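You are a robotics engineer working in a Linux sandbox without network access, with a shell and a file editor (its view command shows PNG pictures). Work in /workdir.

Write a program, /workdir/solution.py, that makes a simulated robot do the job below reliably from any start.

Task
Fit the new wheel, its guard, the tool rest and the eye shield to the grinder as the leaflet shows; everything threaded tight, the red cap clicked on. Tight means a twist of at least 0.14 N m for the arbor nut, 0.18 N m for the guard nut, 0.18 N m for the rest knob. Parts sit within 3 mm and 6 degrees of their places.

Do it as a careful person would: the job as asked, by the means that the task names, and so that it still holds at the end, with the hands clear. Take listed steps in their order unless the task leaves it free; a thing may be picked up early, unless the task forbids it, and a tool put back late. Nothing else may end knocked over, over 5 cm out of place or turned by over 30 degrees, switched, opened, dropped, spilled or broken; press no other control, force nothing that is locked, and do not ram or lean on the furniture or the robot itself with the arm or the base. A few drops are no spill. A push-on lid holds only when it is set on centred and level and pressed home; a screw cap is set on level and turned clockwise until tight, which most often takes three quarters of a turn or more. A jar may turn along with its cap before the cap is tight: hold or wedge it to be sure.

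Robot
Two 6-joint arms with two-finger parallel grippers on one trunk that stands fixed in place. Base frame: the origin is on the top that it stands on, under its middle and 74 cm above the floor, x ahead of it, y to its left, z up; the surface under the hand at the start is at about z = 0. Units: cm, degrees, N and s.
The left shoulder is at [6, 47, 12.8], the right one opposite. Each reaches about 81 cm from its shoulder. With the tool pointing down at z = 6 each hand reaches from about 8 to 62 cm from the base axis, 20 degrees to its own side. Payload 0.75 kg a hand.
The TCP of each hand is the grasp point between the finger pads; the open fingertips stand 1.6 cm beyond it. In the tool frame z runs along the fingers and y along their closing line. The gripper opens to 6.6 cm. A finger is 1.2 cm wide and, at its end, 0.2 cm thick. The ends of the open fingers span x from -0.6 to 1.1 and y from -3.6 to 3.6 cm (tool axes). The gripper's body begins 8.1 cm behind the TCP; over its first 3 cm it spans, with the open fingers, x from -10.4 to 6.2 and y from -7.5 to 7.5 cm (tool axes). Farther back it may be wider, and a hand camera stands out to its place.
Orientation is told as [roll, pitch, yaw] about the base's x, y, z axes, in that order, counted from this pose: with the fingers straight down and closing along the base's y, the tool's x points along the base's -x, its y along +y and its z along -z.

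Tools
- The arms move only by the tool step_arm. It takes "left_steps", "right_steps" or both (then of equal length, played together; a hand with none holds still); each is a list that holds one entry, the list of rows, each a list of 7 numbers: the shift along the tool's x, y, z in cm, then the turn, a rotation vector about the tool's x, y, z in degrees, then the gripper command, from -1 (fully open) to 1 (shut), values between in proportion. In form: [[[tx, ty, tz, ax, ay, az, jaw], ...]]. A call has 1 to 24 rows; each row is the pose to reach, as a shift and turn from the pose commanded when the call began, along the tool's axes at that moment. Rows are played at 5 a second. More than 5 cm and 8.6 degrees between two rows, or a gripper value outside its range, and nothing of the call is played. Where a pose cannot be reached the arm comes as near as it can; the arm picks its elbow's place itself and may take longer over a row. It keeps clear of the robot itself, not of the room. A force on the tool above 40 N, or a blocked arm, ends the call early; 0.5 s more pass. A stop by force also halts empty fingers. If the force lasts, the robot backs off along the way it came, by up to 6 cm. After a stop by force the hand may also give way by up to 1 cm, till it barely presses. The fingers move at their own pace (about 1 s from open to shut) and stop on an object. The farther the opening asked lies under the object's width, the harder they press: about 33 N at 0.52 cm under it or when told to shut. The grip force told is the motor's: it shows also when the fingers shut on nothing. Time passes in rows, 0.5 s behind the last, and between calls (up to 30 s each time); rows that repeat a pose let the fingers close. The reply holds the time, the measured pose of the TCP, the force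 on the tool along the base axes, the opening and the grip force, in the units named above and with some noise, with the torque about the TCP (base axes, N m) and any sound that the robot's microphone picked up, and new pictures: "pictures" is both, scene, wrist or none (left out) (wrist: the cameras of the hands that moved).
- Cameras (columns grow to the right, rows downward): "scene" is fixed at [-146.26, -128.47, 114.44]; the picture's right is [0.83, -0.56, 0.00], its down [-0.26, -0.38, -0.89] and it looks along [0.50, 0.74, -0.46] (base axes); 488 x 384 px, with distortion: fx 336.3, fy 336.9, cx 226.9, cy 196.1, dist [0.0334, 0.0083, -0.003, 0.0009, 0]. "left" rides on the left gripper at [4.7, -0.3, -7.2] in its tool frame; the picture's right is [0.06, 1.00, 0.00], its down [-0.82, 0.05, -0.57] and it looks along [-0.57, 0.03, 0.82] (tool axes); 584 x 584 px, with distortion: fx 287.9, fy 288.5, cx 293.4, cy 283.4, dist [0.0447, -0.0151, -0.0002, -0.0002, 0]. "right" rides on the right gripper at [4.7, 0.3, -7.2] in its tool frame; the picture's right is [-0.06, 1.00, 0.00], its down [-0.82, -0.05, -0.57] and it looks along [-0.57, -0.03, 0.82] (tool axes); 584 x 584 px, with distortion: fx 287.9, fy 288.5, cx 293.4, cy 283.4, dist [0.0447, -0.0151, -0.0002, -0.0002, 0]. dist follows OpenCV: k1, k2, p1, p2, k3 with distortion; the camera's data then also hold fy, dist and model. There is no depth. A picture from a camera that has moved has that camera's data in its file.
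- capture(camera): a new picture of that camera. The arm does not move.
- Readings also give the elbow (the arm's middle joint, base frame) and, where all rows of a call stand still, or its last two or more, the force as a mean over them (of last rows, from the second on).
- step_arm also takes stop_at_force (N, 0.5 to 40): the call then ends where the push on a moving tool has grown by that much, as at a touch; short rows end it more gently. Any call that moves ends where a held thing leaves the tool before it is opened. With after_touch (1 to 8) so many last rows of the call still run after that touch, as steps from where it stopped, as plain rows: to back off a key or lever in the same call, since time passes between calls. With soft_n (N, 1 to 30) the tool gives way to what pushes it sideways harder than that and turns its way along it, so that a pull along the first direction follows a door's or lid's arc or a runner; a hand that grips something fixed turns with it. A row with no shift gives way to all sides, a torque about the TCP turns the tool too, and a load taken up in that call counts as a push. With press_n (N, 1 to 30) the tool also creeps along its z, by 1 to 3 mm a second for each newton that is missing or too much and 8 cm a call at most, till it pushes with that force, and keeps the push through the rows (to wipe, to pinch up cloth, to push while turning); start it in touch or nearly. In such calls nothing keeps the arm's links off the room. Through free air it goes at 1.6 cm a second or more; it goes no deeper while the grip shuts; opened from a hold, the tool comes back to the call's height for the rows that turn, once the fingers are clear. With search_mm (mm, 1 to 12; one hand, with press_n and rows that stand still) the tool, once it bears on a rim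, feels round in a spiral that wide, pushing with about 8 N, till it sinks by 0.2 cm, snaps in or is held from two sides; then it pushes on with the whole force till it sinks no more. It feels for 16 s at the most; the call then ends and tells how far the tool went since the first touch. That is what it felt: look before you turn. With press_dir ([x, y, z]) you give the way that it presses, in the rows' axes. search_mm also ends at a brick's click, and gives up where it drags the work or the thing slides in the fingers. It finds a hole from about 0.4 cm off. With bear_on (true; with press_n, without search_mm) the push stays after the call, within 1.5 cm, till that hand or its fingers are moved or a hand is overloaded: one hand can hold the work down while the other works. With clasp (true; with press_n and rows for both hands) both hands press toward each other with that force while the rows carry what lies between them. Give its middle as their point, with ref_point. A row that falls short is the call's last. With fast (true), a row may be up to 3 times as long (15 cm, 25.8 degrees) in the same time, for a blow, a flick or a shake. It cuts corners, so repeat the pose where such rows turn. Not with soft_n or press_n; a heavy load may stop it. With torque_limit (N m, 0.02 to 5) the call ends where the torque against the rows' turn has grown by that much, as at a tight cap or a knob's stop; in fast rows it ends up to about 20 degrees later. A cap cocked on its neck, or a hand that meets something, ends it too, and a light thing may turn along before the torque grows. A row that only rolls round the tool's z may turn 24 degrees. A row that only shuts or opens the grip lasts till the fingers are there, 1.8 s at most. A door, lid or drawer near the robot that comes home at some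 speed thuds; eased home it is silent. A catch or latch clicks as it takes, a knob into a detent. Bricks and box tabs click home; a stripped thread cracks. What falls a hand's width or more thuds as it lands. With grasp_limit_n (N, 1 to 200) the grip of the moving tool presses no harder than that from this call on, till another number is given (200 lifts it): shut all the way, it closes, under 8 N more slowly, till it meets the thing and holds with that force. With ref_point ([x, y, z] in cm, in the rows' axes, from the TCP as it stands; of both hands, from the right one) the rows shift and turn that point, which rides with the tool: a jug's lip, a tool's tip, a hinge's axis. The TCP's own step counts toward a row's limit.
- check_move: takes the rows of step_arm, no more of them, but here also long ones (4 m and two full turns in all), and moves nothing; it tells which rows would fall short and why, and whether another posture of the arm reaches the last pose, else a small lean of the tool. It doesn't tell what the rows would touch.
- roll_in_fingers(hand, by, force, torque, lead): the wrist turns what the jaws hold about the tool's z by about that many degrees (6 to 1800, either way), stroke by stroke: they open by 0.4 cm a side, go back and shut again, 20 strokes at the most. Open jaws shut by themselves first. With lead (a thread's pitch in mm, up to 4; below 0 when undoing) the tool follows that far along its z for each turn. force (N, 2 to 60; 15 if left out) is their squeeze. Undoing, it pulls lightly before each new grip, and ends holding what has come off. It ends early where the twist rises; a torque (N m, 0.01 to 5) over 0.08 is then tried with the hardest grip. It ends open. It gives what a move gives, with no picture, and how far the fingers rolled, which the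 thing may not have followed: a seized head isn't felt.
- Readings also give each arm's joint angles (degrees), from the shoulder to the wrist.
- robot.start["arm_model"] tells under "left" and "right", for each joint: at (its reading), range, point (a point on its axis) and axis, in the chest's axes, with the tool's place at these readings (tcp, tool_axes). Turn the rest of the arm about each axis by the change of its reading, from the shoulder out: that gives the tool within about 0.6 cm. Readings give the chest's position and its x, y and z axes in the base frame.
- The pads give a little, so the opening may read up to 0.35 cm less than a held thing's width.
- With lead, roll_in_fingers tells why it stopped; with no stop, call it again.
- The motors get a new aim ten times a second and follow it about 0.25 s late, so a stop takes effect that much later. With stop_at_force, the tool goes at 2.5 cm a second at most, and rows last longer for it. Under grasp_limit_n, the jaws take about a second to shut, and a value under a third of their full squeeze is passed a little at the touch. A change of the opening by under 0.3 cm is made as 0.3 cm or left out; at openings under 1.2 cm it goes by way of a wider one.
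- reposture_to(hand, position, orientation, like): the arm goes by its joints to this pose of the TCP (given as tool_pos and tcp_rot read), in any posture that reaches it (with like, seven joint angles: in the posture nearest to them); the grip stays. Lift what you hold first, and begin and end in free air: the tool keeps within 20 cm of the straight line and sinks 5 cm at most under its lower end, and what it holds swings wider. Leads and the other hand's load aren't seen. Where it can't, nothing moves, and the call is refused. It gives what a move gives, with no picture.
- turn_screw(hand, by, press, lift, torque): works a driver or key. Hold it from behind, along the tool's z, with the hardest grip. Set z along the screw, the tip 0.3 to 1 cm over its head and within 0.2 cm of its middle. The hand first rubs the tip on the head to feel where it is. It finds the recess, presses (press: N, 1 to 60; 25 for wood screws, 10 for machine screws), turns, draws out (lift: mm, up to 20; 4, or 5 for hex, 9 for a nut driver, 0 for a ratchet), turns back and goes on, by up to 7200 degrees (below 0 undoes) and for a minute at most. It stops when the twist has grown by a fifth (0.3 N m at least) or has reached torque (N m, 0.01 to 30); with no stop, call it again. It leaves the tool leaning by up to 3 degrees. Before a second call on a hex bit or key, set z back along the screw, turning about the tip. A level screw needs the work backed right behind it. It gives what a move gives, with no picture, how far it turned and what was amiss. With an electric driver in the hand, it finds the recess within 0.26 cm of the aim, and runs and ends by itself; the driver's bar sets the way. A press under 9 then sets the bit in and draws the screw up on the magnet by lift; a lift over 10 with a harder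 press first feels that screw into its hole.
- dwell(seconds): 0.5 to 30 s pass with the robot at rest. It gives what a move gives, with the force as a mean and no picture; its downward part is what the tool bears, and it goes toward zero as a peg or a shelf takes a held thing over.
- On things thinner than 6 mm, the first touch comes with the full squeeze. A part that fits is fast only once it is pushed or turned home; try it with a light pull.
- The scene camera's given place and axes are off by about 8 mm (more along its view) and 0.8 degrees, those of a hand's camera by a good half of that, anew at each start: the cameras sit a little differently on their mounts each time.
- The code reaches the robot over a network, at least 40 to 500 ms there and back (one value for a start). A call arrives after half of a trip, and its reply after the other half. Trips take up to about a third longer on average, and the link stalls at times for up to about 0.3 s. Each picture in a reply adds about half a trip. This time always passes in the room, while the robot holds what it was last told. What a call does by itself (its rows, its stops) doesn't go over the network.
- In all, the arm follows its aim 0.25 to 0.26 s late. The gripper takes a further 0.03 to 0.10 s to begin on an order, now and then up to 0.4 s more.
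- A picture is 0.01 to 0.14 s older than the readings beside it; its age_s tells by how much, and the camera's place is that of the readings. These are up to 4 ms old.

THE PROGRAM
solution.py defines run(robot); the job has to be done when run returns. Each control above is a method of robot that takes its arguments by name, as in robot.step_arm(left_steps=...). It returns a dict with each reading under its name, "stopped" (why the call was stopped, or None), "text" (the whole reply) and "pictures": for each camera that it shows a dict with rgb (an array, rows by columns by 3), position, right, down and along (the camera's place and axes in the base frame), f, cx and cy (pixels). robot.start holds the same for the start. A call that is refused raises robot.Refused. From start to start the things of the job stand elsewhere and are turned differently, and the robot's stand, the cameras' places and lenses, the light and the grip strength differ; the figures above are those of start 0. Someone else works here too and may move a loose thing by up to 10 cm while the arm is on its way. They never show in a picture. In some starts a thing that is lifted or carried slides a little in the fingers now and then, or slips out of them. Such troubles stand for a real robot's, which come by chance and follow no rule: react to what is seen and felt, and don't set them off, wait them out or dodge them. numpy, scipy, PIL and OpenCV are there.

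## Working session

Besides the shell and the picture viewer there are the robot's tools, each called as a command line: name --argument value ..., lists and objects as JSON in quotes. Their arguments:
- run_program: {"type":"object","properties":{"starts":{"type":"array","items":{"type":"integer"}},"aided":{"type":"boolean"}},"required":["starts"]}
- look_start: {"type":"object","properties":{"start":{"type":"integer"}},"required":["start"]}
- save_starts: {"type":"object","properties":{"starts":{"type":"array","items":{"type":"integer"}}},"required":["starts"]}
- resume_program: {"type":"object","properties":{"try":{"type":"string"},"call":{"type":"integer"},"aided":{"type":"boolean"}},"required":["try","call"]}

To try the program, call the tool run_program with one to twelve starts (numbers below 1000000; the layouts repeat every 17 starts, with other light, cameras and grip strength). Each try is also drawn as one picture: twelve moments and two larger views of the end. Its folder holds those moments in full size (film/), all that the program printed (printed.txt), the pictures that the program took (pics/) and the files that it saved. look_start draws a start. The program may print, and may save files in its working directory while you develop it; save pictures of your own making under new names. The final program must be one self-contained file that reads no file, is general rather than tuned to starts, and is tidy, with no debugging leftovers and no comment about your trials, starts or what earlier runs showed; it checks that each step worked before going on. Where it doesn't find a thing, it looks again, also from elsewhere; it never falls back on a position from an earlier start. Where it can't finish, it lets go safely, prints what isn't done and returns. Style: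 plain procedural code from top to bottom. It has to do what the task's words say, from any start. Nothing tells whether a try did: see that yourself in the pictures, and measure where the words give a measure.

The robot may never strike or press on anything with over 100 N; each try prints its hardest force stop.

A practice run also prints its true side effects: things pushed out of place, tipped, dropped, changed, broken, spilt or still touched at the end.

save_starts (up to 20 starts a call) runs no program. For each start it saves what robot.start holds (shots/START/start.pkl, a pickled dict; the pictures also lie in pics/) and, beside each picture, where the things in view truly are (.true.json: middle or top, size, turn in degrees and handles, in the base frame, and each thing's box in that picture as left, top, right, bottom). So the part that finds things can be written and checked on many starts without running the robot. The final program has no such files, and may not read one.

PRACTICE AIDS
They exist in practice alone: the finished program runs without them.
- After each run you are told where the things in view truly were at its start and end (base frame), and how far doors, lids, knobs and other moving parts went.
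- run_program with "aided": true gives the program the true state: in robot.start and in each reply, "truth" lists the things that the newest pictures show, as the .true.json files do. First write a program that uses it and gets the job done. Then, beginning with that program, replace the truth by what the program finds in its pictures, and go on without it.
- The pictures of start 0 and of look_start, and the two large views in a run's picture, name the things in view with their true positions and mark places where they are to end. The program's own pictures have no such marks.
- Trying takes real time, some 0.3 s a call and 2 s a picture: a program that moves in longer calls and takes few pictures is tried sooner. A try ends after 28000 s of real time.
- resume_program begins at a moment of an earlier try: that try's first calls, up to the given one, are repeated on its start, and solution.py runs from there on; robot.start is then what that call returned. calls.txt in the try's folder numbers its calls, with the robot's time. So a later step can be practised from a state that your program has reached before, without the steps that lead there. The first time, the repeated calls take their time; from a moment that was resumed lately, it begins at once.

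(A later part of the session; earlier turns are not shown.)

```bash
cd /workdir && cat src/s1_kin.py src/s2a_solids.py src/s2b_hand.py
```

```text
"""Fits wheel, guard, tool rest and eye shield to a bench grinder with two arms.

The arms first look the bench over and calibrate themselves on what they see. Then each part of
the leaflet is found, picked up, measured in the fingers, set on its pin and checked in place.
Lengths are in cm, angles in degrees. A pose is a pair (position, rotation matrix) in the base frame.
"""
import math
import re

import cv2
import numpy as np
from scipy.spatial import ConvexHull
from scipy.spatial.transform import Rotation

cv2.setNumThreads(1)

# ----------------------------------------------------------------------------- geometry of the arms

HANDS = ('left', 'right')
SHOULDER = {'left': np.array([6., 47., 12.81]), 'right': np.array([6., -47., 12.81])}
ELBOW_OFFSET, UPPER_ARM, FOREARM, HAND_LENGTH = 5.955, 30., 30., 19.98
JOINT_MIN = np.array([-175., -104., 2., -175., -105., -175.])
JOINT_MAX = np.array([175., 70., 178., 175., 126., 175.])
TOOL_DOWN = np.diag([-1., 1., -1.])
WRIST_TO_TOOL = np.array([[0., 0., 1.], [0., 1., 0.], [-1., 0., 0.]])
UP = np.array([0., 0., 1.])
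OPEN = 6.6

# Joint offsets (6), shift (3) and turn (3) of the camera on its mount, per arm; found anew in each run.
calibration = {hand: np.zeros(12) for hand in HANDS}


def rot_x(angle):
    c, s = math.cos(math.radians(angle)), math.sin(math.radians(angle))
    return np.array([[1., 0., 0.], [0., c, -s], [0., s, c]])


def rot_y(angle):
    c, s = math.cos(math.radians(angle)), math.sin(math.radians(angle))
    return np.array([[c, 0., s], [0., 1., 0.], [-s, 0., c]])


def rot_z(angle):
    c, s = math.cos(math.radians(angle)), math.sin(math.radians(angle))
    return np.array([[c, -s, 0.], [s, c, 0.], [0., 0., 1.]])


def rot_vec(vector):
    return cv2.Rodrigues(np.radians(np.asarray(vector, float)))[0]


def vec_of(rotation):
    return Rotation.from_matrix(rotation).as_rotvec(degrees=True)


def wrap(angle):
    return (angle + 180.) % 360. - 180.


def heading(vector):
    return math.degrees(math.atan2(vector[1], vector[0]))


def norm(vector):
    return float(np.linalg.norm(vector))


def compose(a, b):
    return a[0] + a[1] @ b[0], a[1] @ b[1]


def invert(a):
    return -a[1].T @ a[0], a[1].T


def shifted(pose, by):
    return pose[0] + np.asarray(by, float), pose[1]


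def upright(x, y, z=0., yaw=0.):
    return np.array([x, y, z], float), rot_z(yaw)


def yaw_of(pose):
    return heading(pose[1][:, 0])


def lean_of(pose):
    return math.degrees(math.acos(min(1., pose[1][2, 2])))


def tool_axes(azimuth, tilt):
    """Fingers closing level, leaning from straight down by tilt toward the azimuth."""
    return rot_z(azimuth) @ rot_y(-tilt) @ TOOL_DOWN


def arm_points(hand, q):
    """Elbow, wrist and tool pose for the six joint angles."""
    waist = rot_z(q[0])
    elbow = SHOULDER[hand] + waist @ rot_y(q[1]) @ (ELBOW_OFFSET, 0., UPPER_ARM)
    forearm = waist @ rot_y(q[1] + q[2] - 90.)
    wrist = elbow + FOREARM * forearm[:, 0]
    axes = forearm @ rot_x(q[3]) @ rot_y(q[4]) @ rot_x(q[5]) @ WRIST_TO_TOOL
    return elbow, wrist, (wrist + HAND_LENGTH * axes[:, 2], axes)


def forward(hand, q):
    return arm_points(hand, q)[2]


def inverse(hand, pose):
    """Joint angles for a tool pose, elbow up and wrist unflipped; None if it is too far."""
    wrist = pose[0] - HAND_LENGTH * pose[1][:, 2] - SHOULDER[hand]
    upper = math.hypot(ELBOW_OFFSET, UPPER_ARM)
    cosine = (wrist @ wrist - upper ** 2 - FOREARM ** 2) / (2 * upper * FOREARM)
    if abs(cosine) > 1:
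        return None
    bend, offset = math.acos(cosine), math.atan2(ELBOW_OFFSET, UPPER_ARM)
    q1 = heading(wrist)
    q2 = math.degrees(math.atan2(math.hypot(wrist[0], wrist[1]), wrist[2]) - offset
                      - math.atan2(FOREARM * math.sin(bend), upper + FOREARM * cosine))
    q3 = math.degrees(bend + offset)
    w = (rot_z(q1) @ rot_y(q2 + q3 - 90.)).T @ pose[1] @ WRIST_TO_TOOL.T
    return np.array([q1, q2, q3, math.degrees(math.atan2(w[1, 0], -w[2, 0])),
                     math.degrees(math.acos(max(-1., min(1., w[0, 0])))), math.degrees(math.atan2(w[0, 1], w[0, 2]))])


def jacobian(hand, q):
    """Tool shift (cm) and turn (degrees), in base axes, for a degree of each joint."""
    elbow, wrist, (tcp, axes) = arm_points(hand, q)
    across = rot_z(q[0])[:, 1]
    forearm = rot_z(q[0]) @ rot_y(q[1] + q[2] - 90.) @ rot_x(q[3])
    turn = np.array([UP, across, across, forearm[:, 0], forearm[:, 1], axes[:, 2]])
    lever = tcp - np.array([SHOULDER[hand], SHOULDER[hand], elbow, wrist, wrist, wrist])
    return np.vstack([np.radians(np.cross(turn, lever)).T, turn.T])


def pose_error(goal, pose):
    return np.r_[goal[0] - pose[0], vec_of(goal[1] @ pose[1].T)]


def read_joints(reply, hand):
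    """The motors' angles, sharpened with the finer reading of the tool's position."""
    q = np.array(reply[hand + '_joint angles'], float)[[0, 1, 3, 4, 5, 6]]
    if hand == 'left':
        q = q * (-1, 1, 1, -1, 1, -1)
    roll, pitch, yaw = reply[hand + '_tcp_rot']
    told = np.array(reply[hand + '_tool_pos'], float), rot_z(yaw) @ rot_y(pitch) @ rot_x(roll) @ TOOL_DOWN
    weight = 1 / np.array([.012, .012, .012, .06, .06, .06])
    system = np.vstack([jacobian(hand, q) * weight[:, None], np.eye(6) / .035])
    return q + np.linalg.lstsq(system, np.r_[pose_error(told, forward(hand, q)) * weight, np.zeros(6)], rcond=None)[0]


def camera_mount(hand, errors):
    """Pose of a hand's camera in its tool frame."""
    side = 1. if hand == 'right' else -1.
    axes = rot_z(3.43 * side) @ rot_y(-35.11) @ rot_z(90.)
    return np.array([4.73, .29 * side, -7.17]) + errors[6:9], axes @ rot_vec(errors[9:12])


def true_tool(hand, q, errors=None):
    return forward(hand, q + (calibration[hand] if errors is None else errors)[:6])


def true_camera(hand, q, errors=None):
    errors = calibration[hand] if errors is None else errors
    return compose(true_tool(hand, q, errors), camera_mount(hand, errors))




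# ----------------------------------------------------------------------------- solids
# A model is a set of upright prisms with points along their edges. A thing is a pair (model, pose).

EDGE_STEP, FIELD_STEP, FIELD_REACH = .1, .08, 4.


def circle(radius, x=0., y=0., first=0., last=360.):
    sides = 20 if radius < .7 else 32 if radius < 3 else 64
    angles = np.radians(np.linspace(first, last, math.ceil(sides * abs(last - first) / 360) + 1))
    return np.c_[x + radius * np.cos(angles), y + radius * np.sin(angles)][:-1 if last - first == 360 else None]


def rectangle(x0, x1, y0, y1):
    return np.array([[x0, y0], [x1, y0], [x1, y1], [x0, y1]], float)


def turned(outline, angle):
    return np.asarray(outline, float) @ rot_z(angle)[:2, :2].T


def lug(angle, root, root_width, tip, tip_radius):
    """An arm that runs outward at an angle and ends in a round tip."""
    return turned(np.vstack([[root, -root_width / 2], circle(tip_radius, tip, 0., -90., 90.), [root, root_width / 2]]), angle)


def prism(outline, bottom, top, *holes, seen=True):
    """Unseen prisms hide things and get in the way, but their edges are not looked for."""
    loops = [np.asarray(loop, float) for loop in (outline,) + holes]
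    loops = [loop if (cv2.contourArea(loop.astype(np.float32), True) > 0) == (i == 0) else loop[::-1] for i, loop in enumerate(loops)]
    return {'loops': loops, 'start': np.vstack(loops), 'end': np.vstack([np.roll(loop, -1, 0) for loop in loops]),
            'low': np.r_[loops[0].min(0), bottom], 'high': np.r_[loops[0].max(0), top], 'seen': seen}


def ring(outer, inner, bottom, top):
    return prism(circle(outer / 2), bottom, top, circle(inner / 2))


def cuts_prism(solid, points, ends):
    """Which of the lines from points to ends pass through the prism."""
    way = ends - points
    rise = np.where(np.abs(way[:, 2]) < 1e-6, 1e-6, way[:, 2])
    at_bottom, at_top = np.clip((solid['low'][2] - points[:, 2]) / rise, 0, 1), np.clip((solid['high'][2] - points[:, 2]) / rise, 0, 1)
    a, b = points[:, :2] + at_bottom[:, None] * way[:, :2], points[:, :2] + at_top[:, None] * way[:, :2]
    cut = (at_bottom != at_top) & (np.maximum(a, b) > solid['low'][:2]).all(1) & (np.minimum(a, b) < solid['high'][:2]).all(1)
    if cut.any():
        a, u = a[cut], (b - a)[cut] + (1e-6, 1.3e-6)
        across = np.c_[-u[:, 1], u[:, 0]]
        own = (across * a).sum(1)[:, None]
        side_start, side_end = across @ solid['start'].T - own, across @ solid['end'].T - own
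        line, edge = np.nonzero((side_start > 0) != (side_end > 0))
        share = side_start[line, edge] / (side_start[line, edge] - side_end[line, edge])
        crossing = solid['start'][edge] + share[:, None] * (solid['end'] - solid['start'])[edge]
        along = ((crossing - a[line]) * u[line]).sum(1) / (u[line] ** 2).sum(1)
        cut[cut] = (np.bincount(line, (along > 0) & (along < 1), len(a)) > 0) | (np.bincount(line, along > 0, len(a)) % 2 == 1)
    return cut


def prism_edges(solid):
    """Rows of point, tangent, the normals of the two faces that meet there, and whether they meet smoothly."""
    rows, bottom, top = [], solid['low'][2], solid['high'][2]
    heights = np.linspace(bottom, top, 2 * max(1, round((top - bottom) / EDGE_STEP + .01)) + 1)[1::2]
    for loop in solid['loops']:
        sides = np.c_[np.roll(loop, -1, 0) - loop, np.zeros(len(loop))]
        lengths = np.linalg.norm(sides, axis=1)
        tangents = sides / lengths[:, None]
        normals = np.cross(tangents, UP)
        run = np.r_[0, np.cumsum(lengths)]
        spots = np.linspace(0, run[-1], 2 * max(12, round(run[-1] / EDGE_STEP + .01)) + 1)[1::2] - 1e-3
        side = np.searchsorted(run, spots) - 1
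        flat = loop[side] + tangents[side, :2] * (spots - run[side])[:, None]
        for height, face in ((bottom, -UP), (top, UP)):
            rows.append(np.c_[flat, np.full(len(flat), height), tangents[side], normals[side], np.tile(face, (len(flat), 1)), np.zeros(len(flat))])
        for corner, normal, before in zip(loop, normals, np.roll(normals, 1, 0)):
            rows.append(np.c_[np.tile(corner, (len(heights), 1)), heights, np.tile(np.r_[UP, normal, before, normal @ before > .85], (len(heights), 1))])
    return np.vstack(rows)


def model(*solids):
    edges = [np.zeros((0, 13))]
    for solid in solids:
        if solid['seen']:
            rows = prism_edges(solid)
            beside = rows[:, :3] + .02 * (rows[:, 6:9] + rows[:, 9:12] * (1, 1, -1))
            edges.append(rows[~np.any([cuts_prism(other, beside, beside + 1e-4) for other in solids], 0)])
    return {'solids': solids, 'edges': np.vstack(edges),
            'low': np.min([solid['low'] for solid in solids], 0), 'high': np.max([solid['high'] for solid in solids], 0)}


def hidden_by(things, points, eye):
    hidden = np.zeros(len(points), bool)
    for shape, (origin, axes) in things:
        local, local_eye = (points - origin) @ axes, (eye - origin) @ axes
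        if len(local) and (np.maximum(local.max(0), local_eye) > shape['low']).all() and (np.minimum(local.min(0), local_eye) < shape['high']).all():
            for solid in shape['solids']:
                hidden |= cuts_prism(solid, local, local_eye)
    return hidden


def outline_field(solid):
    """Signed level distance from the prism's outline, on a grid around it."""
    if 'field' not in solid:
        corner = solid['low'][:2] - FIELD_REACH
        inside = np.zeros(np.ceil((solid['high'][:2] + FIELD_REACH - corner) / FIELD_STEP).astype(int)[::-1] + 2, np.uint8)
        cv2.fillPoly(inside, [np.round((loop - corner) / FIELD_STEP * 16).astype(np.int32) for loop in solid['loops']], 1, shift=4)
        solid['field'] = (cv2.distanceTransform(1 - inside, cv2.DIST_L2, 5) - cv2.distanceTransform(inside, cv2.DIST_L2, 5)) * np.float32(FIELD_STEP)
    return solid['field']


def distance_to(things, points):
    """Distance of each point from the nearest of the things, up to FIELD_REACH."""
    flat = np.asarray(points, np.float32).reshape(-1, 3)
    x, y, z = flat.T.copy()
    nearest = np.full(len(flat), FIELD_REACH, np.float32)
    for shape, (origin, axes) in things:
        middle, half = origin + axes @ (shape['low'] + shape['high']) / 2, np.abs(axes) @ ((shape['high'] - shape['low']) / 2 + FIELD_REACH)
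        middle, half = middle.astype(np.float32), half.astype(np.float32)
        near = np.flatnonzero((np.abs(z - middle[2]) < half[2]) & (np.abs(y - middle[1]) < half[1]) & (np.abs(x - middle[0]) < half[0]))
        local = (flat[near] - origin) @ axes
        for solid in shape['solids'] if len(near) else ():
            close = np.flatnonzero(((local > solid['low'] - FIELD_REACH) & (local < solid['high'] + FIELD_REACH)).all(1))
            cell = ((local[close, :2] - solid['low'][:2] + FIELD_REACH) / FIELD_STEP + .5).astype(int)
            level = outline_field(solid)[cell[:, 1], cell[:, 0]]
            vertical = np.maximum(solid['low'][2] - local[close, 2], local[close, 2] - solid['high'][2])
            distance = np.hypot(np.maximum(level, 0), np.maximum(vertical, 0)) + np.minimum(np.maximum(level, vertical), 0)
            nearest[near[close]] = np.minimum(nearest[near[close]], distance)
    return nearest.reshape(np.shape(points)[:-1])


# ----------------------------------------------------------------------------- shape of the hand

# Sections of a finger along the tool's z: z, far x, near x, inner y, outer y (from half the opening).
FINGER = np.array([[1.56, -.14, .9, 0., .02], [.5, -.52, 1.14, .1, .41], [-.6, -.91, 1.36, .21, .89], [-1.8, -1.33, 1.6, .33, 1.42],
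                   [-3., -1.75, 1.84, .44, 1.95], [-4.2, -2.18, 2.16, .56, 2.31], [-5.4, -2.6, 2.55, .68, 2.7], [-8.1, -2., 2., .8, 2.75]])
FINGER_CORNERS = np.array([[[x, y, z] for x, y in ((far, inner), (near, inner), (near, outer), (far, outer))] for z, far, near, inner, outer in FINGER])
FINGER_FACES = np.unique(ConvexHull(FINGER_CORNERS.reshape(-1, 3)).equations.round(4), axis=0)
FINGERTIP = np.array([.38, 0., 1.56])


def behind_fingers(view, points, margin=.1):
    """Which points the view's own fingers hide."""
    origin, axes = view['tool']
    hidden = np.zeros(len(points), bool)
    for side in (-1, 1):
        ends = (np.vstack([points, view['pose'][0]]) - origin) @ axes * (1, side, 1) - (0, view['opening'] / 2, 0)
        outside = ends @ FINGER_FACES[:, :3].T + FINGER_FACES[:, 3] - margin
        start, change = outside[:-1], outside[-1] - outside[:-1] + 1e-9
        enters, leaves = np.where(change < 0, -start / change, 0).max(1), np.where(change > 0, -start / change, 1).min(1)
        hidden |= np.maximum(enters, 0) < np.minimum(leaves, 1)
    return hidden
```

```bash
cd /workdir && cat src/s2c_models.py src/s3_cam.py src/s3b_fit.py
```

```text
# ----------------------------------------------------------------------------- shapes of the grinder and its parts
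# The grinder's frame lies on the table under the shaft. A part's frame lies at the foot of its main hole,
# turned as the part sits on the grinder.

PLATE, STUD_TIP, SHAFT_TIP, POST_TIP = 12.6, 18.4, 18., 19.05
STUD_ANGLES = (0., 115., -115.)
STUDS = [tuple(turned((8.1, 0.), angle)) for angle in STUD_ANGLES]
POST, REST_SCREW, REST_PIN = (-7.8, 6.25), (-9.4, -5.4), (-9.4, -3.)


def square(half, x=0., y=0.):
    return rectangle(x - half, x + half, y - half, y + half)


def pin(radius, at, bottom, top):
    return prism(circle(radius, *at), bottom, top - .13), prism(circle(radius - .11, *at), top - .03, top)


def grinder_model():
    rest_arm = np.vstack([(-3.5, .99), circle(.5, -10.3, -1.66, 107., 180.), circle(.5, -10.3, -6.45, 180., 270.), (-8.38, -6.95), (-2.5, -3.66)])
    solids = [prism(circle(5.), 10.55, PLATE, circle(1.82)), prism(circle(4.9), 10.55, 12., seen=False),
              prism(lug(141.3, 3., 3.39, 10., 1.), 11.77, PLATE), prism(rest_arm, 11.77, PLATE),
              prism(square(.4, *POST), PLATE, 18.2), *pin(.27, POST, 18.2, POST_TIP),
              *pin(.3, REST_SCREW, PLATE, 14.1), *pin(.3, REST_PIN, PLATE, 13.5),
              prism(circle(.75), 12., 13.8), *pin(.6, (0., 0.), 13.8, SHAFT_TIP),
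              prism(rectangle(-5.1, 5.1, -8.8, -7.85), 1.5, 11.15), prism(rectangle(-4.4, 3.2, -8., -3.), 4.8, 10., seen=False),
              prism(circle(4.7), 4.8, 10.55, seen=False), prism(rectangle(-6., 6., -5., 6.1), 1.5, 4.8), prism(rectangle(-6.8, 6.8, -9.2, 7.1), 0., 1.5)]
    for angle, stud in zip(STUD_ANGLES, STUDS):
        solids += [prism(lug(angle, 3., 3.29, 8.1, 1.), 11.77, PLATE), *pin(.3, stud, PLATE, STUD_TIP)]
    return model(*solids)


def guard_plate(bottom, top, *holes):
    disc = np.vstack([circle(7.1, 0., 0., -140., 130.), circle(3.6, 0., 0., 130., 220.)])
    return [prism(disc, bottom, top, *holes)] + [prism(lug(angle, 6., 2.75, 8.1, 1.09), bottom, top, circle(.38, *stud))
                                                 for angle, stud in zip(STUD_ANGLES, STUDS)]


def knob_outline(radius):
    angles = np.radians(np.arange(32) * 11.25)
    return np.c_[np.cos(angles), np.sin(angles)] * (radius + .15 * np.cos(4 * angles))[:, None]


GRINDER = grinder_model()
SHAPES = {
    'grinder': GRINDER,
    'leaflet': model(prism(rectangle(0., 6., -21.1, 21.1), 0., .7)),
    'bearing': model(ring(3.5, 1.58, 0., 1.1), ring(3.05, 2.07, 1.1, 1.11)),
    'guard back': model(*guard_plate(0., .3, circle(1.93)), ring(4.75, 3.87, .3, 1.3)),
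    'collar': model(ring(2.5, 1.73, 0., 1.)),
    'flange': model(ring(4.4, 1.36, 0., .67), ring(1.5, 1.36, .67, .8), prism(circle(1.1), .67, .8, circle(.72), seen=False)),
    'bush': model(ring(2.48, 1.3, .08, 1.43)),
    'wheel': model(ring(12.5, 2.58, 0., 1.6), ring(6.3, 2.58, 1.6, 1.61)),
    'arbor nut': model(ring(2.92, 1.3, 0., 1.2)),
    'sleeve': model(ring(1.3, .7, 0., 4.5)),
    'hood': model(*guard_plate(4.5, 4.8), prism(circle(2.2), 4.8, 6.1),
                  prism(np.vstack([circle(7.1, 0., 0., -140., 130.), circle(6.85, 0., 0., 130., -140.)]), 0., 4.5)),
    'guard nut': model(ring(2.58, .63, .75, 1.6), ring(1.3, .63, 0., .75)),
    'tool rest': model(prism(rectangle(-1.4, 1.4, -1.5, 3.75), 0., .7, circle(.36), circle(.36, 0., 2.4)),
                       prism(rectangle(-1.4, 2.87, 3.75, 4.22), .1, 5.2)),
    'knob': model(prism(knob_outline(1.37), 1.57, 2.27), prism(knob_outline(1.17), 2.48, 2.5), prism(circle(.9), 0., 1.57)),
    'spark guard': model(prism([(-1.1, 1.1), (-1.1, -1.), (2.2, -2.55), (2.55, -2.2), (1., 1.1)], 0., .8, square(.45)),
                         prism(turned(rectangle(1.45, 3.45, -.14, .14), -45.), .8, 4.2)),
    'eye shield': model(prism(square(.85), 0., 4.8, square(.45)), prism(turned(rectangle(1.04, 7.07, -.15, .15), -140.), .3, 4.8)),
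    'cap': model(prism(circle(.85), 0., 1.4)),
    'block': model(prism(circle(3.6), 0., 3.)),
    'peg board': model(prism(rectangle(-1.8, 1.8, -6., 6.), 0., 1.2), *[prism(circle(.24, 0., y), 1.2, 2.8) for y in (-4.2, 0., 4.2)]),
}
LEAFLET = model(prism(rectangle(0., 30.2, -21.1, 21.1), -.1, 0.), prism(rectangle(0., 30.2, -21.1, 21.1), -9., -.2, seen=False))
LEAFLET_FOOT = model(prism(rectangle(0., 20., -21.1, 21.1), 0., .6, seen=False))
LEAFLET_LEAN = np.array([0., 0., .5]), rot_y(-60.2)
ARM_FOOT = model(prism(turned(circle(11.4)[::8], 22.5), 0., 2.2, seen=False), prism(circle(7.), 2.2, 17., seen=False),
                 prism(rectangle(-19., 0., -6., 6.), 0., 8., seen=False))
ROBOT = [(model(prism(circle(5.2), 0., 60., seen=False)), upright(0., 0.)), (ARM_FOOT, upright(5.6, 47.)), (ARM_FOOT, upright(5.6, -47.))]
# ----------------------------------------------------------------------------- pictures

def make_view(hand, q, opening, picture):
    """A hand camera's picture with its lens, the arm's state and the camera's true pose."""
    view = {'hand': hand, 'q': q, 'opening': opening, 'rgb': np.asarray(picture['rgb'], np.uint8),
            'focal': np.array([picture['f'], picture.get('fy', picture['f'])], float),
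            'centre': np.array([picture['cx'], picture['cy']], float),
            'dist': np.array(picture.get('dist', np.zeros(5)), float)}
    pose_view(view)
    return view


def pose_view(view):
    view['tool'] = true_tool(view['hand'], view['q'])
    view['pose'] = true_camera(view['hand'], view['q'])


def to_pixels(view, local):
    """Pixels of points given in the camera's frame; points behind it land far outside the picture."""
    depth = np.maximum(local[..., 2], .3)
    x, y = np.clip(local[..., 0] / depth, -1.6, 1.6), np.clip(local[..., 1] / depth, -1.6, 1.6)
    k1, k2, p1, p2, k3 = view['dist']
    r2 = np.minimum(x * x + y * y, 2.3)
    gain = 1 + r2 * (k1 + r2 * (k2 + r2 * k3))
    pixels = np.stack([x * gain + 2 * p1 * x * y + p2 * (r2 + 2 * x * x), y * gain + p1 * (r2 + 2 * y * y) + 2 * p2 * x * y], -1)
    return np.where(local[..., 2:] > .3, pixels * view['focal'] + view['centre'], -999.)


def project(view, points):
    return to_pixels(view, (np.asarray(points, float) - view['pose'][0]) @ view['pose'][1])


def local_rays(view, pixels):
    lens = np.array([[view['focal'][0], 0, view['centre'][0]], [0, view['focal'][1], view['centre'][1]], [0, 0, 1.]])
    flat = cv2.undistortPoints(np.asarray(pixels, float).reshape(-1, 1, 2), lens, view['dist']).reshape(-1, 2)
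    return np.c_[flat, np.ones(len(flat))]


def hit_level(camera, rays, height):
    """Where rays of a camera, given in its own frame, meet a level plane."""
    rays = rays @ camera[1].T
    return camera[0] + rays * ((height - camera[0][2]) / np.minimum(rays[:, 2], -1e-3))[:, None]


def in_picture(view, pixels, margin=4):
    rows, columns = view['rgb'].shape[:2]
    return ((pixels[..., 0] > margin) & (pixels[..., 0] < columns - 1 - margin)
            & (pixels[..., 1] > margin) & (pixels[..., 1] < rows - 1 - margin))


def sample(image, pixels, mode=cv2.INTER_LINEAR):
    """Values of an image at a two-dimensional array of pixels."""
    return cv2.remap(image, np.ascontiguousarray(pixels, np.float32), None, mode, borderMode=cv2.BORDER_CONSTANT)


def level_grid(low, high, step, height):
    x, y = np.meshgrid(np.arange(low[0], high[0], step, dtype=np.float32), np.arange(low[1], high[1], step, dtype=np.float32))
    return np.dstack([x, y, np.full_like(x, height)])




# ----------------------------------------------------------------------------- fitting models to edges

# Weighs a change of colour more than one of brightness.
COLOUR_WEIGHTS = np.float32(np.eye(3) * 3 - 2 / 3) / np.float32(math.sqrt(3))


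def visible_edges(view, things, others=(), spacing=3., most=2000):
    """Points and tangents of the things' edges that the view should show, some pixels apart."""
    eye, found = view['pose'][0], []
    for shape, (origin, axes) in things:
        edges = shape['edges']
        sight = (eye - origin) @ axes - edges[:, :3]
        first, second = (sight * edges[:, 6:9]).sum(1) > 0, (sight * edges[:, 9:12]).sum(1) > 0
        edges = edges[np.where(edges[:, 12] > 0, first != second, first | second)]
        points, tangents = origin + edges[:, :3] @ axes.T, edges[:, 3:6] @ axes.T
        pixels = project(view, points)
        length = np.linalg.norm(project(view, points + EDGE_STEP * tangents) - pixels, axis=1) * in_picture(view, pixels)
        keep = np.diff(np.floor(np.cumsum(np.minimum(length, spacing)) / spacing), prepend=0) > 0
        lift = .025 * (edges[keep, 6:9] + edges[keep, 9:12] * (1, 1, 0) + (0, 0, .5)) @ axes.T
        found.append(np.c_[points[keep], tangents[keep], points[keep] + lift])
    found = np.vstack(found)
    found = found[np.linspace(0, len(found) - 1, min(most, len(found))).astype(int)]
    found = found[~behind_fingers(view, found[:, :3])]
    found = found[~hidden_by(list(things) + list(others), found[:, 6:], eye)]
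    return found[:, :3], found[:, 3:6]


def edge_normals(view, points, tangents):
    pixels = project(view, points)
    along = project(view, points + .02 * tangents) - pixels
    return pixels, along[:, ::-1] * (1, -1) / (np.linalg.norm(along, axis=1)[:, None] + 1e-9)


def plainness(strength):
    """From the square of a relative change in colour, how plain an edge is, from 0 to 1."""
    return strength / (strength + .11 ** 2)


def edge_peaks(view, pixels, normals, reach):
    """For each point, the three plainest edges across it: their offsets in pixels and their weights."""
    steps = np.arange(-reach - 1.5, reach + 1.6, .5)
    lines = pixels[:, None] + steps[None, :, None] * normals[:, None]
    beside = normals[:, None, ::-1] * (1, -1)
    colours = sum(sample(view['rgb'], lines + shift * beside).astype(np.float32) for shift in (-1.6, -.55, .55, 1.6)) / 4
    change = (colours[:, 4:] - colours[:, :-4]) @ COLOUR_WEIGHTS
    size = np.sqrt(np.einsum('ijk,ijk->ij', change, change))
    weight = plainness((size / ((colours[:, 4:] + colours[:, :-4]) @ np.full(3, 1 / 6) + 14)) ** 2) * in_picture(view, lines[:, 2:-2], 2)
    before, here, after = size[:, :-2], size[:, 1:-1], size[:, 2:]
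    weight = weight[:, 1:-1] * ((here > before) & (here >= after))
    offset = steps[3:-3] + .25 * np.clip((before - after) / np.minimum(before - 2 * here + after, -1e-6), -1, 1)
    best = np.argsort(-weight * np.exp(-(offset / reach) ** 2), axis=1)[:, :3]
    return np.take_along_axis(offset, best, 1), np.take_along_axis(weight, best, 1)


def moved(pose, step):
    """The pose shifted and turned about its own origin."""
    return pose[0] + step[:3], rot_vec(step[3:]) @ pose[1]


def pixel_slopes(view, points, centre):
    """How the points' pixels move for each of the six steps of a body that turns about centre."""
    pixels = project(view, points)
    shift = np.stack([project(view, points + .01 * unit) - pixels for unit in np.eye(3)], -1) / .01
    return np.concatenate([shift, np.radians(np.cross((points - centre)[:, None], shift))], -1)


def refine(sights, pose, spread, reaches=(4., 2.5, 1.5), prior=None):
    """Pulls a body onto the edges in its pictures.

    sights holds (view, points, tangents) for the body at pose; spread tells how unsure each of its six
    steps from prior is (or, as rows, by which steps it is likely to be off). Returns the pose, how well the edges agree (0 to 1), and the steps' covariance.
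    """
    sights = [(view, (points - pose[0]) @ pose[1], tangents @ pose[1]) for view, points, tangents in sights if len(points)]
    ways = np.diag(spread) if np.ndim(spread) == 1 else spread
    prior, stiffness = prior or pose, np.linalg.inv(ways.T @ ways + 1e-8 * np.eye(6))
    if not sights:
        return pose, 0., np.linalg.inv(stiffness)
    for reach in reaches:
        parts = []
        for view, points, tangents in sights:
            points = pose[0] + points @ pose[1].T
            pixels, normals = edge_normals(view, points, tangents @ pose[1].T)
            parts.append((np.einsum('ni,nik->nk', normals, pixel_slopes(view, points, pose[0])), *edge_peaks(view, pixels, normals, reach + 1)))
        slopes, offsets, weights = [np.vstack(column) for column in zip(*parts)]
        step, so_far = np.zeros(6), pose_error(pose, prior)
        for blur in np.maximum(np.array([.6, .6, .45, .45, .35, .35]) * reach, .6):
            miss = offsets - (slopes @ step)[:, None]
            share = weights * np.exp(-.5 * (miss / blur) ** 2)
            agreement = (weights * np.exp(-.5 * (miss / .9) ** 2)).max(1).mean()
            share /= share.sum(1, keepdims=True) + .25
            normal = slopes.T @ (slopes * share.sum(1)[:, None]) / (2 * blur) ** 2 + stiffness
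            step = step + np.linalg.solve(normal, slopes.T @ (share * miss).sum(1) / (2 * blur) ** 2 - stiffness @ (so_far + step))
        pose = moved(pose, step)
    return pose, float(agreement), np.linalg.inv(normal)


def edge_maps(view, low, high, blur):
    """Plainness of edges in eight directions, for a window of the picture."""
    window = cv2.GaussianBlur(view['rgb'][low[1]:high[1], low[0]:high[0]].astype(np.float32), (0, 0), .8)
    across, down = [cv2.transform(cv2.Sobel(window, -1, *order, scale=.3), COLOUR_WEIGHTS) for order in ((1, 0), (0, 1))]
    total = np.ones((1, 3), np.float32)
    level = (cv2.transform(window, total) / 3 + 14) ** 2
    xx, xy, yy = [cv2.transform(a * b, total) / level for a, b in ((across, across), (across, down), (down, down))]
    maps = [plainness(xx * math.cos(a) ** 2 + xy * math.sin(2 * a) + yy * math.sin(a) ** 2) for a in np.arange(8) * math.pi / 8]
    maps = [np.maximum(maps[k] - .7 * maps[(k + 4) % 8], 0) for k in range(8)]
    return np.stack([cv2.GaussianBlur(layer, (0, 0), blur) for layer in maps])


def edge_scores(sights, pose, steps, blur):
    """Scores many small steps of a body by the edges under its outline."""
    total, count = np.zeros(len(steps)), 0
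    for view, points, tangents in sights:
        if len(points) < 4:
            continue
        pixels, normals = edge_normals(view, points, tangents)
        layer = np.round(np.arctan2(normals[:, 1], normals[:, 0]) * 8 / math.pi).astype(int) % 8
        spots = (pixel_slopes(view, points, pose[0]).astype(np.float32) @ steps.T.astype(np.float32) + pixels[..., None].astype(np.float32) + .5).astype(np.int32)
        columns, rows = np.clip(spots[:, 0], 0, view['rgb'].shape[1] - 1), np.clip(spots[:, 1], 0, view['rgb'].shape[0] - 1)
        low = max(columns.min() - 4, 0), max(rows.min() - 4, 0)
        maps = edge_maps(view, low, (columns.max() + 5, rows.max() + 5), blur)
        total += maps[layer[:, None], rows - low[1], columns - low[0]].sum(0)
        count += len(points)
    return total / max(count, 1)


def search(sights, pose, steps, blur=1.):
    return moved(pose, steps[edge_scores(sights, pose, steps, blur).argmax()])


def home_in(sights, pose, ways):
    """Searches at random, from coarse to fine; the rows of ways are the steps by which the body is likely to be off."""
    chance, best = np.random.default_rng(0), np.zeros((1, len(ways)))
    for blur, width in ((2.5, 1.), (1.8, .4), (1.3, .2), (1., .09)):
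        draws = np.repeat(best, 2500 // len(best), 0)
        draws = np.vstack([best, draws + width * chance.normal(size=draws.shape)])
        scores = edge_scores(sights, pose, draws @ ways, blur)
        best = draws[np.argsort(.004 * (draws ** 2).sum(1) - scores / (scores.max() + 1e-9))[:25]]
    return moved(pose, best[0] @ ways)


def step_grid(*axes):
    """All combinations of steps; each axis is (reach, step), or None where the body does not move."""
    values = [np.arange(-round(a[0] / a[1]), round(a[0] / a[1]) + 1) * a[1] if a else [0.] for a in axes + (None,) * (6 - len(axes))]
    grid = np.stack(np.meshgrid(*values), -1).reshape(-1, 6)
    return grid[np.argsort(np.abs(grid).sum(1), kind='stable')]


def sights_of(views, things, others=(), spacing=3.):
    return [(view, *visible_edges(view, things, others, spacing)) for view in views]
```

```bash
cd /workdir && cat src/s4_cal.py src/s5_find.py
```

```text
# ----------------------------------------------------------------------------- self-calibration

CALIBRATION_SPREAD = np.array([1., 1., 1., 3., 3., 3., .3, .3, .5, .5, .5, .5])
TABLE_STEP = .12


def table_texture(view):
    """The table's fine grain as seen from above, a mask of where that is valid, and the picture's corner."""
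    eye = view['pose'][0]
    reach = min(1.3 * eye[2], 45.)
    low = np.floor((eye[:2] - reach) / TABLE_STEP) * TABLE_STEP
    grid = level_grid(low, eye[:2] + reach, TABLE_STEP, 0.)
    pixels = project(view, grid)
    grey = cv2.cvtColor(view['rgb'], cv2.COLOR_RGB2GRAY).astype(np.float32)
    bright = cv2.GaussianBlur(grey, (0, 0), 2) > .33 * np.percentile(grey, 75)
    valid = in_picture(view, pixels) & (np.linalg.norm(grid[..., :2] - eye[:2], axis=-1) < reach)
    valid &= sample(cv2.erode(bright.astype(np.uint8), np.ones((7, 7), np.uint8)), pixels, cv2.INTER_NEAREST) > 0
    level = cv2.GaussianBlur(sample(np.log(grey + 6), pixels), (0, 0), .8)
    weight = valid.astype(np.float32)
    grain = (level - cv2.GaussianBlur(level * weight, (0, 0), 7) / (cv2.GaussianBlur(weight, (0, 0), 7) + 1e-4)) * weight
    return (128 + 120 * np.tanh(grain / .12)).astype(np.uint8), cv2.erode(valid.astype(np.uint8), np.ones((11, 11), np.uint8)), low


def table_rays(view, spots):
    """Rays, in the camera's frame, to spots on the table as the view's present pose places them."""
    local = (np.c_[spots, np.zeros(len(spots))] - view['pose'][0]) @ view['pose'][1]
    return local / local[:, 2:]


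def coarse_matches(views):
    """Pairs of rays to the same table marks, found by descriptors while the poses are still degrees off."""
    sift, marks, matches = cv2.SIFT_create(), [], []
    for view in views:
        texture, valid, low = table_texture(view)
        corners = cv2.goodFeaturesToTrack(cv2.GaussianBlur(texture, (0, 0), 1.2), 700, .004, 7, mask=valid, blockSize=5)
        corners = np.zeros((0, 2)) if corners is None else corners[:, 0]
        _, codes = sift.compute(texture, [cv2.KeyPoint(float(x), float(y), 5., 0.) for x, y in corners])
        marks.append((corners * TABLE_STEP + low, codes))
    for i, (spots_i, codes_i) in enumerate(marks):
        for j, (spots_j, codes_j) in enumerate(marks[:i]):
            if min(len(spots_i), len(spots_j)) < 20:
                continue
            unlike = (codes_i ** 2).sum(1)[:, None] + (codes_j ** 2).sum(1) - 2 * codes_i @ codes_j.T
            unlike[np.abs(spots_i[:, None] - spots_j).max(-1) > 12] = 1e7
            nearest, best = unlike.argmin(1), np.partition(unlike, 1, axis=1)
            clear = (best[:, 0] < .65 * best[:, 1]) & (best[:, 1] < 1e7)
            if clear.sum() < 10:
                continue
            a, b = spots_i[clear], spots_j[nearest[clear]]
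            fit, agree = cv2.estimateAffine2D(a, b, ransacReprojThreshold=.5)
            if fit is not None and agree.sum() >= 10 and np.abs(fit[:, :2] - np.eye(2)).max() < .3:
                agree = np.flatnonzero(agree)[:60]
                matches.append((i, j, table_rays(views[i], a[agree]), table_rays(views[j], b[agree])))
    return matches


def fine_matches(views):
    """Pairs of rays to the same table marks, found by tracking once the poses are nearly right."""
    textures, matches = [table_texture(view) for view in views], []
    for i, (texture_i, valid_i, low_i) in enumerate(textures):
        corners = cv2.goodFeaturesToTrack(cv2.GaussianBlur(texture_i, (0, 0), 1.2), 250, .004, 18, mask=valid_i, blockSize=7)
        for j, (texture_j, valid_j, low_j) in enumerate(textures[:i] if corners is not None else []):
            move = np.float32([[1, 0, round((low_j[0] - low_i[0]) / TABLE_STEP)], [0, 1, round((low_j[1] - low_i[1]) / TABLE_STEP)]])
            shared = cv2.warpAffine(valid_j, move, valid_i.shape[::-1])[corners[:, 0, 1].astype(int), corners[:, 0, 0].astype(int)] > 0
            if shared.sum() < 10:
                continue
            other = cv2.warpAffine(texture_j, move, valid_i.shape[::-1], borderValue=128)
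            start = corners[shared]
            end, found, misfit = cv2.calcOpticalFlowPyrLK(texture_i, other, start, None, winSize=(21, 21), maxLevel=1)
            good = (found[:, 0] > 0) & (misfit[:, 0] < 16) & (np.abs(end - start).max((1, 2)) < 6)
            if good.sum() >= 8:
                matches.append((i, j, table_rays(views[i], start[good, 0] * TABLE_STEP + low_i),
                                table_rays(views[j], end[good, 0] * TABLE_STEP + low_i)))
    return matches


def solve_calibration(views, matches, scales, finger_terms=None):
    """Sets both arms' errors so that matched rays meet on the table. Returns how far they miss (cm)."""
    def misses(errors):
        cameras = [true_camera(v['hand'], v['q'], errors[12 * HANDS.index(v['hand']):][:12]) for v in views]
        return np.vstack([(hit_level(cameras[i], a, 0.) - hit_level(cameras[j], b, 0.))[:, :2] for i, j, a, b in matches])

    errors = np.concatenate([calibration[hand] for hand in HANDS])
    prior = np.diag(1 / np.tile(CALIBRATION_SPREAD, 2) ** 2)
    for scale in scales:
        miss = misses(errors)
        slope = np.stack([(misses(errors + 1e-3 * unit) - miss).ravel() / 1e-3 for unit in np.eye(24)], 1)
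        weight = np.repeat(1 / (1 + (miss ** 2).sum(1) / scale ** 2) ** 2, 2) / .15 ** 2
        normal, pull = slope.T @ (slope * weight[:, None]) + prior, slope.T @ (weight * miss.ravel()) + prior @ errors
        for hand, (mount, sureness) in (finger_terms or {}).items():
            part = slice(12 * HANDS.index(hand) + 6, 12 * HANDS.index(hand) + 12)
            normal[part, part] += sureness
            pull[part] += sureness @ (errors[part] - mount)
        errors = errors - np.linalg.solve(normal, pull)
    for hand in HANDS:
        calibration[hand] = errors[12 * HANDS.index(hand):][:12]
    for view in views:
        pose_view(view)
    return np.linalg.norm(misses(errors), axis=1)


def finger_outline(opening):
    """Points and tangents, in the tool frame, of the fingers' edges that stand out against the table."""
    corners = FINGER_CORNERS[:6] + (0, opening / 2, 0)
    lines = [(a, b, 8) for a, b in zip(corners[:, 2] - (0, .02, 0), corners[1:, 2] - (0, .02, 0))]
    lines[0] = (corners[0, 2] - (0, .07, 0),) + lines[0][1:]
    if opening > 3:
        lines += [(corners[0, 0], corners[5, 0], 30), (corners[0, 0] + (.2, 0, 0), corners[0, 1] - (.2, 0, 0), 6)]
    points = np.vstack([np.linspace(a, b, 2 * count + 1)[1::2] for a, b, count in lines])
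    tangents = np.vstack([np.tile((b - a) / norm(b - a), (count, 1)) for a, b, count in lines])
    return np.vstack([points, points * (1, -1, 1)]), np.vstack([tangents, tangents * (1, -1, 1)])


def mount_from_fingers(hand, views):
    """The camera's errors on its mount as the outline of the fingers tells them, and how sure that is."""
    nominal, mount = camera_mount(hand, np.zeros(12)), camera_mount(hand, calibration[hand])

    def errors(fingers):
        position, axes = compose(invert(fingers), mount)
        return np.r_[position - nominal[0], vec_of(nominal[1].T @ axes)]

    sights = [(dict(view, pose=mount), *finger_outline(view['opening'])) for view in views if view['hand'] == hand]
    fingers, _, covariance = refine(sights, upright(0, 0), [.15, .15, .15, .5, .5, .5], (12, 7, 4, 2.5, 1.5))
    slope = np.stack([(errors(moved(fingers, 1e-3 * unit)) - errors(fingers)) / 1e-3 for unit in np.eye(6)], 1)
    return errors(fingers), np.linalg.inv(slope @ (covariance + np.diag([.012, .012, .012, .04, .04, .04]) ** 2) @ slope.T)


def calibrate(views):
    """Finds the arms' and cameras' errors from the survey. Returns whether the result is sound."""
    matches = coarse_matches(views)
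    if len(matches) < 10:
        return False
    solve_calibration(views, matches, (10., 3., 1., .5, .3))
    fingers = {hand: mount_from_fingers(hand, views) for hand in HANDS}
    matches = fine_matches(views)
    return len(matches) >= 10 and np.median(solve_calibration(views, matches, (.3, .2, .15, .15), fingers)) < .2


# ----------------------------------------------------------------------------- finding things

# Tones are red-blue and green-purple balances, counted from the table's: the two middles, then their spreads.
TONES = {'grey': (-.3, -.035, .14, .05), 'pale blue': (-.6, 0., .1, .045), 'blue': (-1., -.1, .3, .09), 'yellow': (.65, .27, .35, .11),
         'orange': (.75, -.22, .3, .07), 'red': (.5, -.38, .25, .09), 'pink': (.15, -.22, .3, .1), 'wood': (.28, .03, .09, .04),
         'paper': (-.15, -.02, .12, .05)}
# For each kind: its tones, how often its outline repeats in a turn (0: round), and the height at which it shows best.
LOOKS = {'grinder': (('grey',), 1, 12.5), 'leaflet': (('paper',), 1, .5), 'wheel': (('grey', 'red'), 0, 1.5),
         'hood': (('pale blue',), 1, 4.7), 'guard back': (('pale blue',), 1, .25), 'peg board': (('wood',), 2, 1.),
         'tool rest': (('orange',), 1, .5), 'eye shield': (('blue',), 1, 4.), 'cap': (('red',), 0, 1.),
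         'bush': (('yellow',), 0, 1.35), 'guard nut': (('yellow',), 0, 1.4), 'bearing': (('grey', 'pink'), 0, 1.),
         'flange': (('grey',), 0, .6), 'spark guard': (('grey',), 1, .7), 'knob': (('grey',), 4, 2.2),
         'arbor nut': (('grey',), 0, 1.), 'collar': (('grey',), 0, .9), 'sleeve': (('grey',), 0, 4.45)}
STANDS = {'wheel': (3., 0.), 'sleeve': (0., 1.2)}
FOUND = .5
BENCH_LOW, BENCH_HIGH, MAP_STEP = np.array([-6., -84.]), np.array([76., 62.]), .2
table_tone, finger_masks = {}, {}


def balance(colours):
    level = np.log(colours.astype(np.float32) + 6)
    return np.stack([level[..., 0] - level[..., 2], level[..., 1] - (level[..., 0] + level[..., 2]) / 2], -1)


def likeness(view, colours, tones):
    """How much colours have one of the tones, and not the table's, from 0 to 1."""
    off = balance(colours) - table_tone[view['hand']]
    apart = np.min([(((off - np.float32(TONES[tone][:2])) / np.float32(TONES[tone][2:])) ** 2).sum(-1) for tone in tones], 0)
    return np.exp(-.25 * apart ** 2) * (1 - np.exp(-.25 * ((off / np.float32([.1, .05])) ** 2).sum(-1) ** 2))


def clear_pixels(view, things=()):
    """Mask of the pixels that show neither the hand's fingers nor any of the things."""
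    rows, columns = view['rgb'].shape[:2]
    key = view['hand'], round(view['opening'], 1)
    if key not in finger_masks:
        rays = local_rays(view, level_grid((1.5, 1.5), (columns, rows), 4, 0.)[..., :2])
        free = ~behind_fingers(view, view['pose'][0] + 30 * rays @ view['pose'][1].T, .2)
        finger_masks[key] = free.reshape(-1, len(np.arange(1.5, columns, 4))).astype(np.uint8)
    mask = cv2.resize(finger_masks[key], (columns, rows), interpolation=cv2.INTER_NEAREST)
    for shape, (origin, axes) in things:
        for solid in shape['solids']:
            outline = solid['loops'][0]
            bottom, top = [project(view, origin + np.c_[outline, np.full(len(outline), z)] @ axes.T) for z in (solid['low'][2], solid['high'][2])]
            if min(bottom.min(), top.min()) > -900:
                for polygon in [bottom, top, *np.stack([bottom, top, np.roll(top, 1, 0), np.roll(bottom, 1, 0)], 1)]:
                    cv2.fillPoly(mask, [np.round(polygon).astype(np.int32)], 0)
    return cv2.erode(mask, np.ones((3, 3), np.uint8))


def learn_table_tone(views):
    for hand in HANDS:
        colours = []
        for view in (view for view in views if view['hand'] == hand):
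            pixels = project(view, level_grid((8., -55.), (52., 60.), 1., 0.))
            colours.append(sample(view['rgb'], pixels)[sample(clear_pixels(view), pixels, cv2.INTER_NEAREST) > 0])
        tones = balance(np.vstack(colours))
        counts, edges = np.histogram(tones[:, 0], np.arange(-.5, 1.5, .02))
        commonest = edges[np.convolve(counts, np.ones(5), 'same').argmax()]
        table_tone[hand] = np.median(tones[np.abs(tones[:, 0] - commonest) < .08], 0)


def tone_map(views, masks, tones, height, low, high):
    """For each cell of a level plane, how much it has the tones in the views that see it, and the weight of those views."""
    grid = level_grid(low, high, MAP_STEP, height)
    total, weight = np.zeros(grid.shape[:2], np.float32), np.zeros(grid.shape[:2], np.float32)
    for view, mask in zip(views, masks):
        eye = view['pose'][0]
        first, last = [np.clip((eye[:2] + reach - low) / MAP_STEP, 0, grid.shape[1::-1]).astype(int) for reach in (-46, 46)]
        window = slice(first[1], last[1]), slice(first[0], last[0])
        if grid[window].size and eye[2] > height + 3:
            coarse = level_grid(*(low + MAP_STEP * (np.array([first, last + 3]) + 1.5)), 4 * MAP_STEP, height)
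            pixels = cv2.resize(project(view, coarse).astype(np.float32), None, fx=4, fy=4)[:last[1] - first[1], :last[0] - first[0]]
            seen = sample(mask, pixels, cv2.INTER_NEAREST) > 0
            near = (900 / ((grid[window][seen] - np.float32(eye)) ** 2).sum(-1)) ** 1.5
            total[window][seen] += near * likeness(view, sample(view['rgb'], pixels)[seen], tones)
            weight[window][seen] += near
    return total, weight


def cross_section(shape, height, yaw, size):
    """What the shape fills at a height, and a band around it, as square stencils for the maps."""
    stencils = np.zeros((2, 8 * size + 4, 8 * size + 4), np.uint8)
    for solid in shape['solids']:
        if solid['low'][2] <= height <= solid['high'][2]:
            loops = [np.round(turned(loop, yaw) / MAP_STEP * 4 + 4 * size + 1.5).astype(np.int32) for loop in solid['loops']]
            cv2.fillPoly(stencils[0], loops, 255)
            cv2.fillPoly(stencils[1], loops[:1], 255)
    inside, whole = [cv2.resize(stencil, (2 * size + 1, 2 * size + 1), interpolation=cv2.INTER_AREA).astype(np.float32) for stencil in stencils]
    around = cv2.dilate(whole, cv2.getStructuringElement(cv2.MORPH_ELLIPSE, (9, 9))) - whole
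    return inside / inside.sum(), around / around.sum()


def proposals(views, masks, kind, stand, low, high, count):
    """Places where the tone map looks like the kind, standing at a height; the likeliest first."""
    shape, (tones, repeats, height) = SHAPES[kind], LOOKS[kind]
    size = math.ceil(np.linalg.norm(shape['edges'][:, :2], axis=1).max() / MAP_STEP) + 5
    total, weight = tone_map(views, masks, tones, stand + height, low, high)
    found, chosen = [], []
    for yaw in np.arange(0., 360. / repeats, 10.) if 0 < repeats < 3 else (0.,):
        within, without = [cv2.filter2D(total, -1, stencil, borderType=cv2.BORDER_CONSTANT)
                           / (cv2.filter2D(weight, -1, stencil, borderType=cv2.BORDER_CONSTANT) + .1) for stencil in cross_section(shape, height, yaw, size)]
        score = within - .8 * without
        rows, columns = np.nonzero((score >= cv2.dilate(score, np.ones((7, 7), np.uint8))) & (score > .12))
        found += [(score[row, column], *(low + MAP_STEP * np.array([column, row])), yaw) for row, column in zip(rows, columns)]
    for _, x, y, yaw in sorted(found, reverse=True):
        if len(chosen) < count and all(math.hypot(x - other[0], y - other[1]) > 1. or abs(wrap(yaw - other[2])) > 15 for other in chosen):
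            chosen.append((x, y, yaw))
    return [upright(x, y, stand, yaw) for x, y, yaw in chosen]


def best_views(views, thing, others, count):
    """The views that show most of the thing, and largest."""
    shape, (origin, axes) = thing
    points = origin + shape['edges'][::len(shape['edges']) // 24, :3] @ axes.T
    worth = []
    for view in views:
        shown = in_picture(view, project(view, points))
        if shown.any():
            shown[shown] = ~behind_fingers(view, points[shown]) & ~hidden_by(others, points[shown], view['pose'][0])
        worth.append(shown.mean() ** 2 / norm(origin - view['pose'][0]) if shown.mean() > .25 else 0.)
    return [views[i] for i in np.argsort(worth)[::-1][:count] if worth[i] > 0]


def starting_turns(kind, pose):
    """The pose; for the knob, whose turn a rough look doesn't tell, three turns of it."""
    return [(pose[0], rot_z(angle) @ pose[1]) for angle in ((0., -30., 30.) if kind == 'knob' else (0.,))]


def fit_standing(views, kind, pose, others, reach=.5):
    """Fits a thing that stands level near pose. Returns its pose and how well its edges agree."""
    shape, turns, fits = SHAPES[kind], LOOKS[kind][1] > 0, []
    radius = np.abs(shape['edges'][:, :2]).max()
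    steps = step_grid((reach, .1), (reach, .1), None, None, None, (6. + 20. / radius, 6. / radius) if turns else None)
    for start in starting_turns(kind, pose):
        fit = search(sights_of(views, [(shape, start)], others, 4.), start, steps)
        fits.append(refine(sights_of(views, [(shape, fit)], others), fit, [.3, .3, 0, 0, 0, 5. * turns], (2.5, 1.5))[:2])
    fit, agreement = max(fits, key=lambda entry: entry[1])
    if kind == 'knob':
        fit = fit[0], rot_z((yaw_of(fit) - yaw_of(pose) + 45.) % 90. - 45.) @ pose[1]
    return fit, agreement


def find_leaflet(views, masks, others):
    """The pose of the leaflet's leaning board, or None."""
    found = [(.3, None)]
    for foot in proposals(views, masks, 'leaflet', 0., BENCH_LOW, BENCH_HIGH, 40):
        if foot[0][0] > 25 and abs(yaw_of(foot)) < 50 and len(found) < 8:
            pose = compose(foot, LEAFLET_LEAN)
            near = best_views(views, (LEAFLET, pose), others, 6)
            for steps, blur in ((step_grid((2.5, .5), (4., .5), None, None, None, (7., 1.4)), 3.), (step_grid((.6, .15), (.6, .15), None, None, None, (1.6, .4)), 1.)):
                pose = search(sights_of(near, [(LEAFLET, pose)], others, 12.), pose, steps, blur)
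            found.append(refine(sights_of(near, [(LEAFLET, pose)], others, 8.), pose, [.5, .5, .2, 0, .3, 2.])[1::-1])
    return max(found, key=lambda entry: entry[0])[1]


def tone_share(views, kind, pose, others):
    """How much of what lies just within the thing's outline has its tone."""
    shape, shares = SHAPES[kind], []
    for view in views:
        points, _ = visible_edges(view, [(shape, pose)], others, 5.)
        if len(points) > 3:
            middle = pose[0] + pose[1] @ np.r_[0., 0., (shape['low'][2] + shape['high'][2]) / 2]
            inward = middle - points
            pixels = project(view, points + inward * np.minimum(.25 / np.linalg.norm(inward, axis=1), .5)[:, None])
            shares.append(likeness(view, sample(view['rgb'], pixels[None])[0], LOOKS[kind][0]))
    return float(np.concatenate(shares).mean()) if shares else 0.


def overlap(kind, pose, others):
    shape = SHAPES[kind]
    return distance_to(others, pose[0] + shape['edges'][::7, :3] @ pose[1].T).min() < -.5 or any(
        norm((pose[0] - origin)[:2]) < 1. and abs(pose[0][2] - origin[2]) < 2. for _, (origin, _) in others)


def candidates(views, masks, kind, others, low, high, count):
    """Fits of the kind at its likeliest places: (score, kind, pose)."""
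    found = []
    for stand in STANDS.get(kind, (0.,)):
        for pose in proposals(views, masks, kind, stand, low, high, 22 if kind == 'eye shield' else count):
            near = best_views(views, (SHAPES[kind], pose), others, 4)
            if near:
                pose, agreement = fit_standing(near, kind, pose, others)
                doubt = min(1., tone_share(near, kind, pose, others) / .3) * (1 - .15 * (len(near) < min(2, len(views))))
                found.append((agreement * doubt, kind, pose))
    return found


def find_parts(views, wanted, others, low=BENCH_LOW, high=BENCH_HIGH):
    """Looks for the wanted kinds (one entry a piece) among the other things. Returns the parts that it found."""
    parts, others = [], list(others)
    for group in (('wheel', 'hood', 'guard back'), tuple(LOOKS)[5:]):
        masks = [clear_pixels(view, others) for view in views]
        found = [entry for kind in group if kind in wanted for entry in candidates(views, masks, kind, others, low, high, wanted.count(kind) + 7)]
        for score, kind, pose in sorted(found, key=lambda entry: -entry[0]):
            if score > FOUND and sum(part['kind'] == kind for part in parts) < wanted.count(kind) and not overlap(kind, pose, others):
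                parts.append({'kind': kind, 'pose': pose, 'score': score})
                others.append((SHAPES[kind], pose))
                if kind == 'wheel' and pose[0][2] > 1:
                    parts.append({'kind': 'block', 'pose': upright(*pose[0][:2]), 'score': score})
                    others.append((SHAPES['block'], parts[-1]['pose']))
    return parts
```

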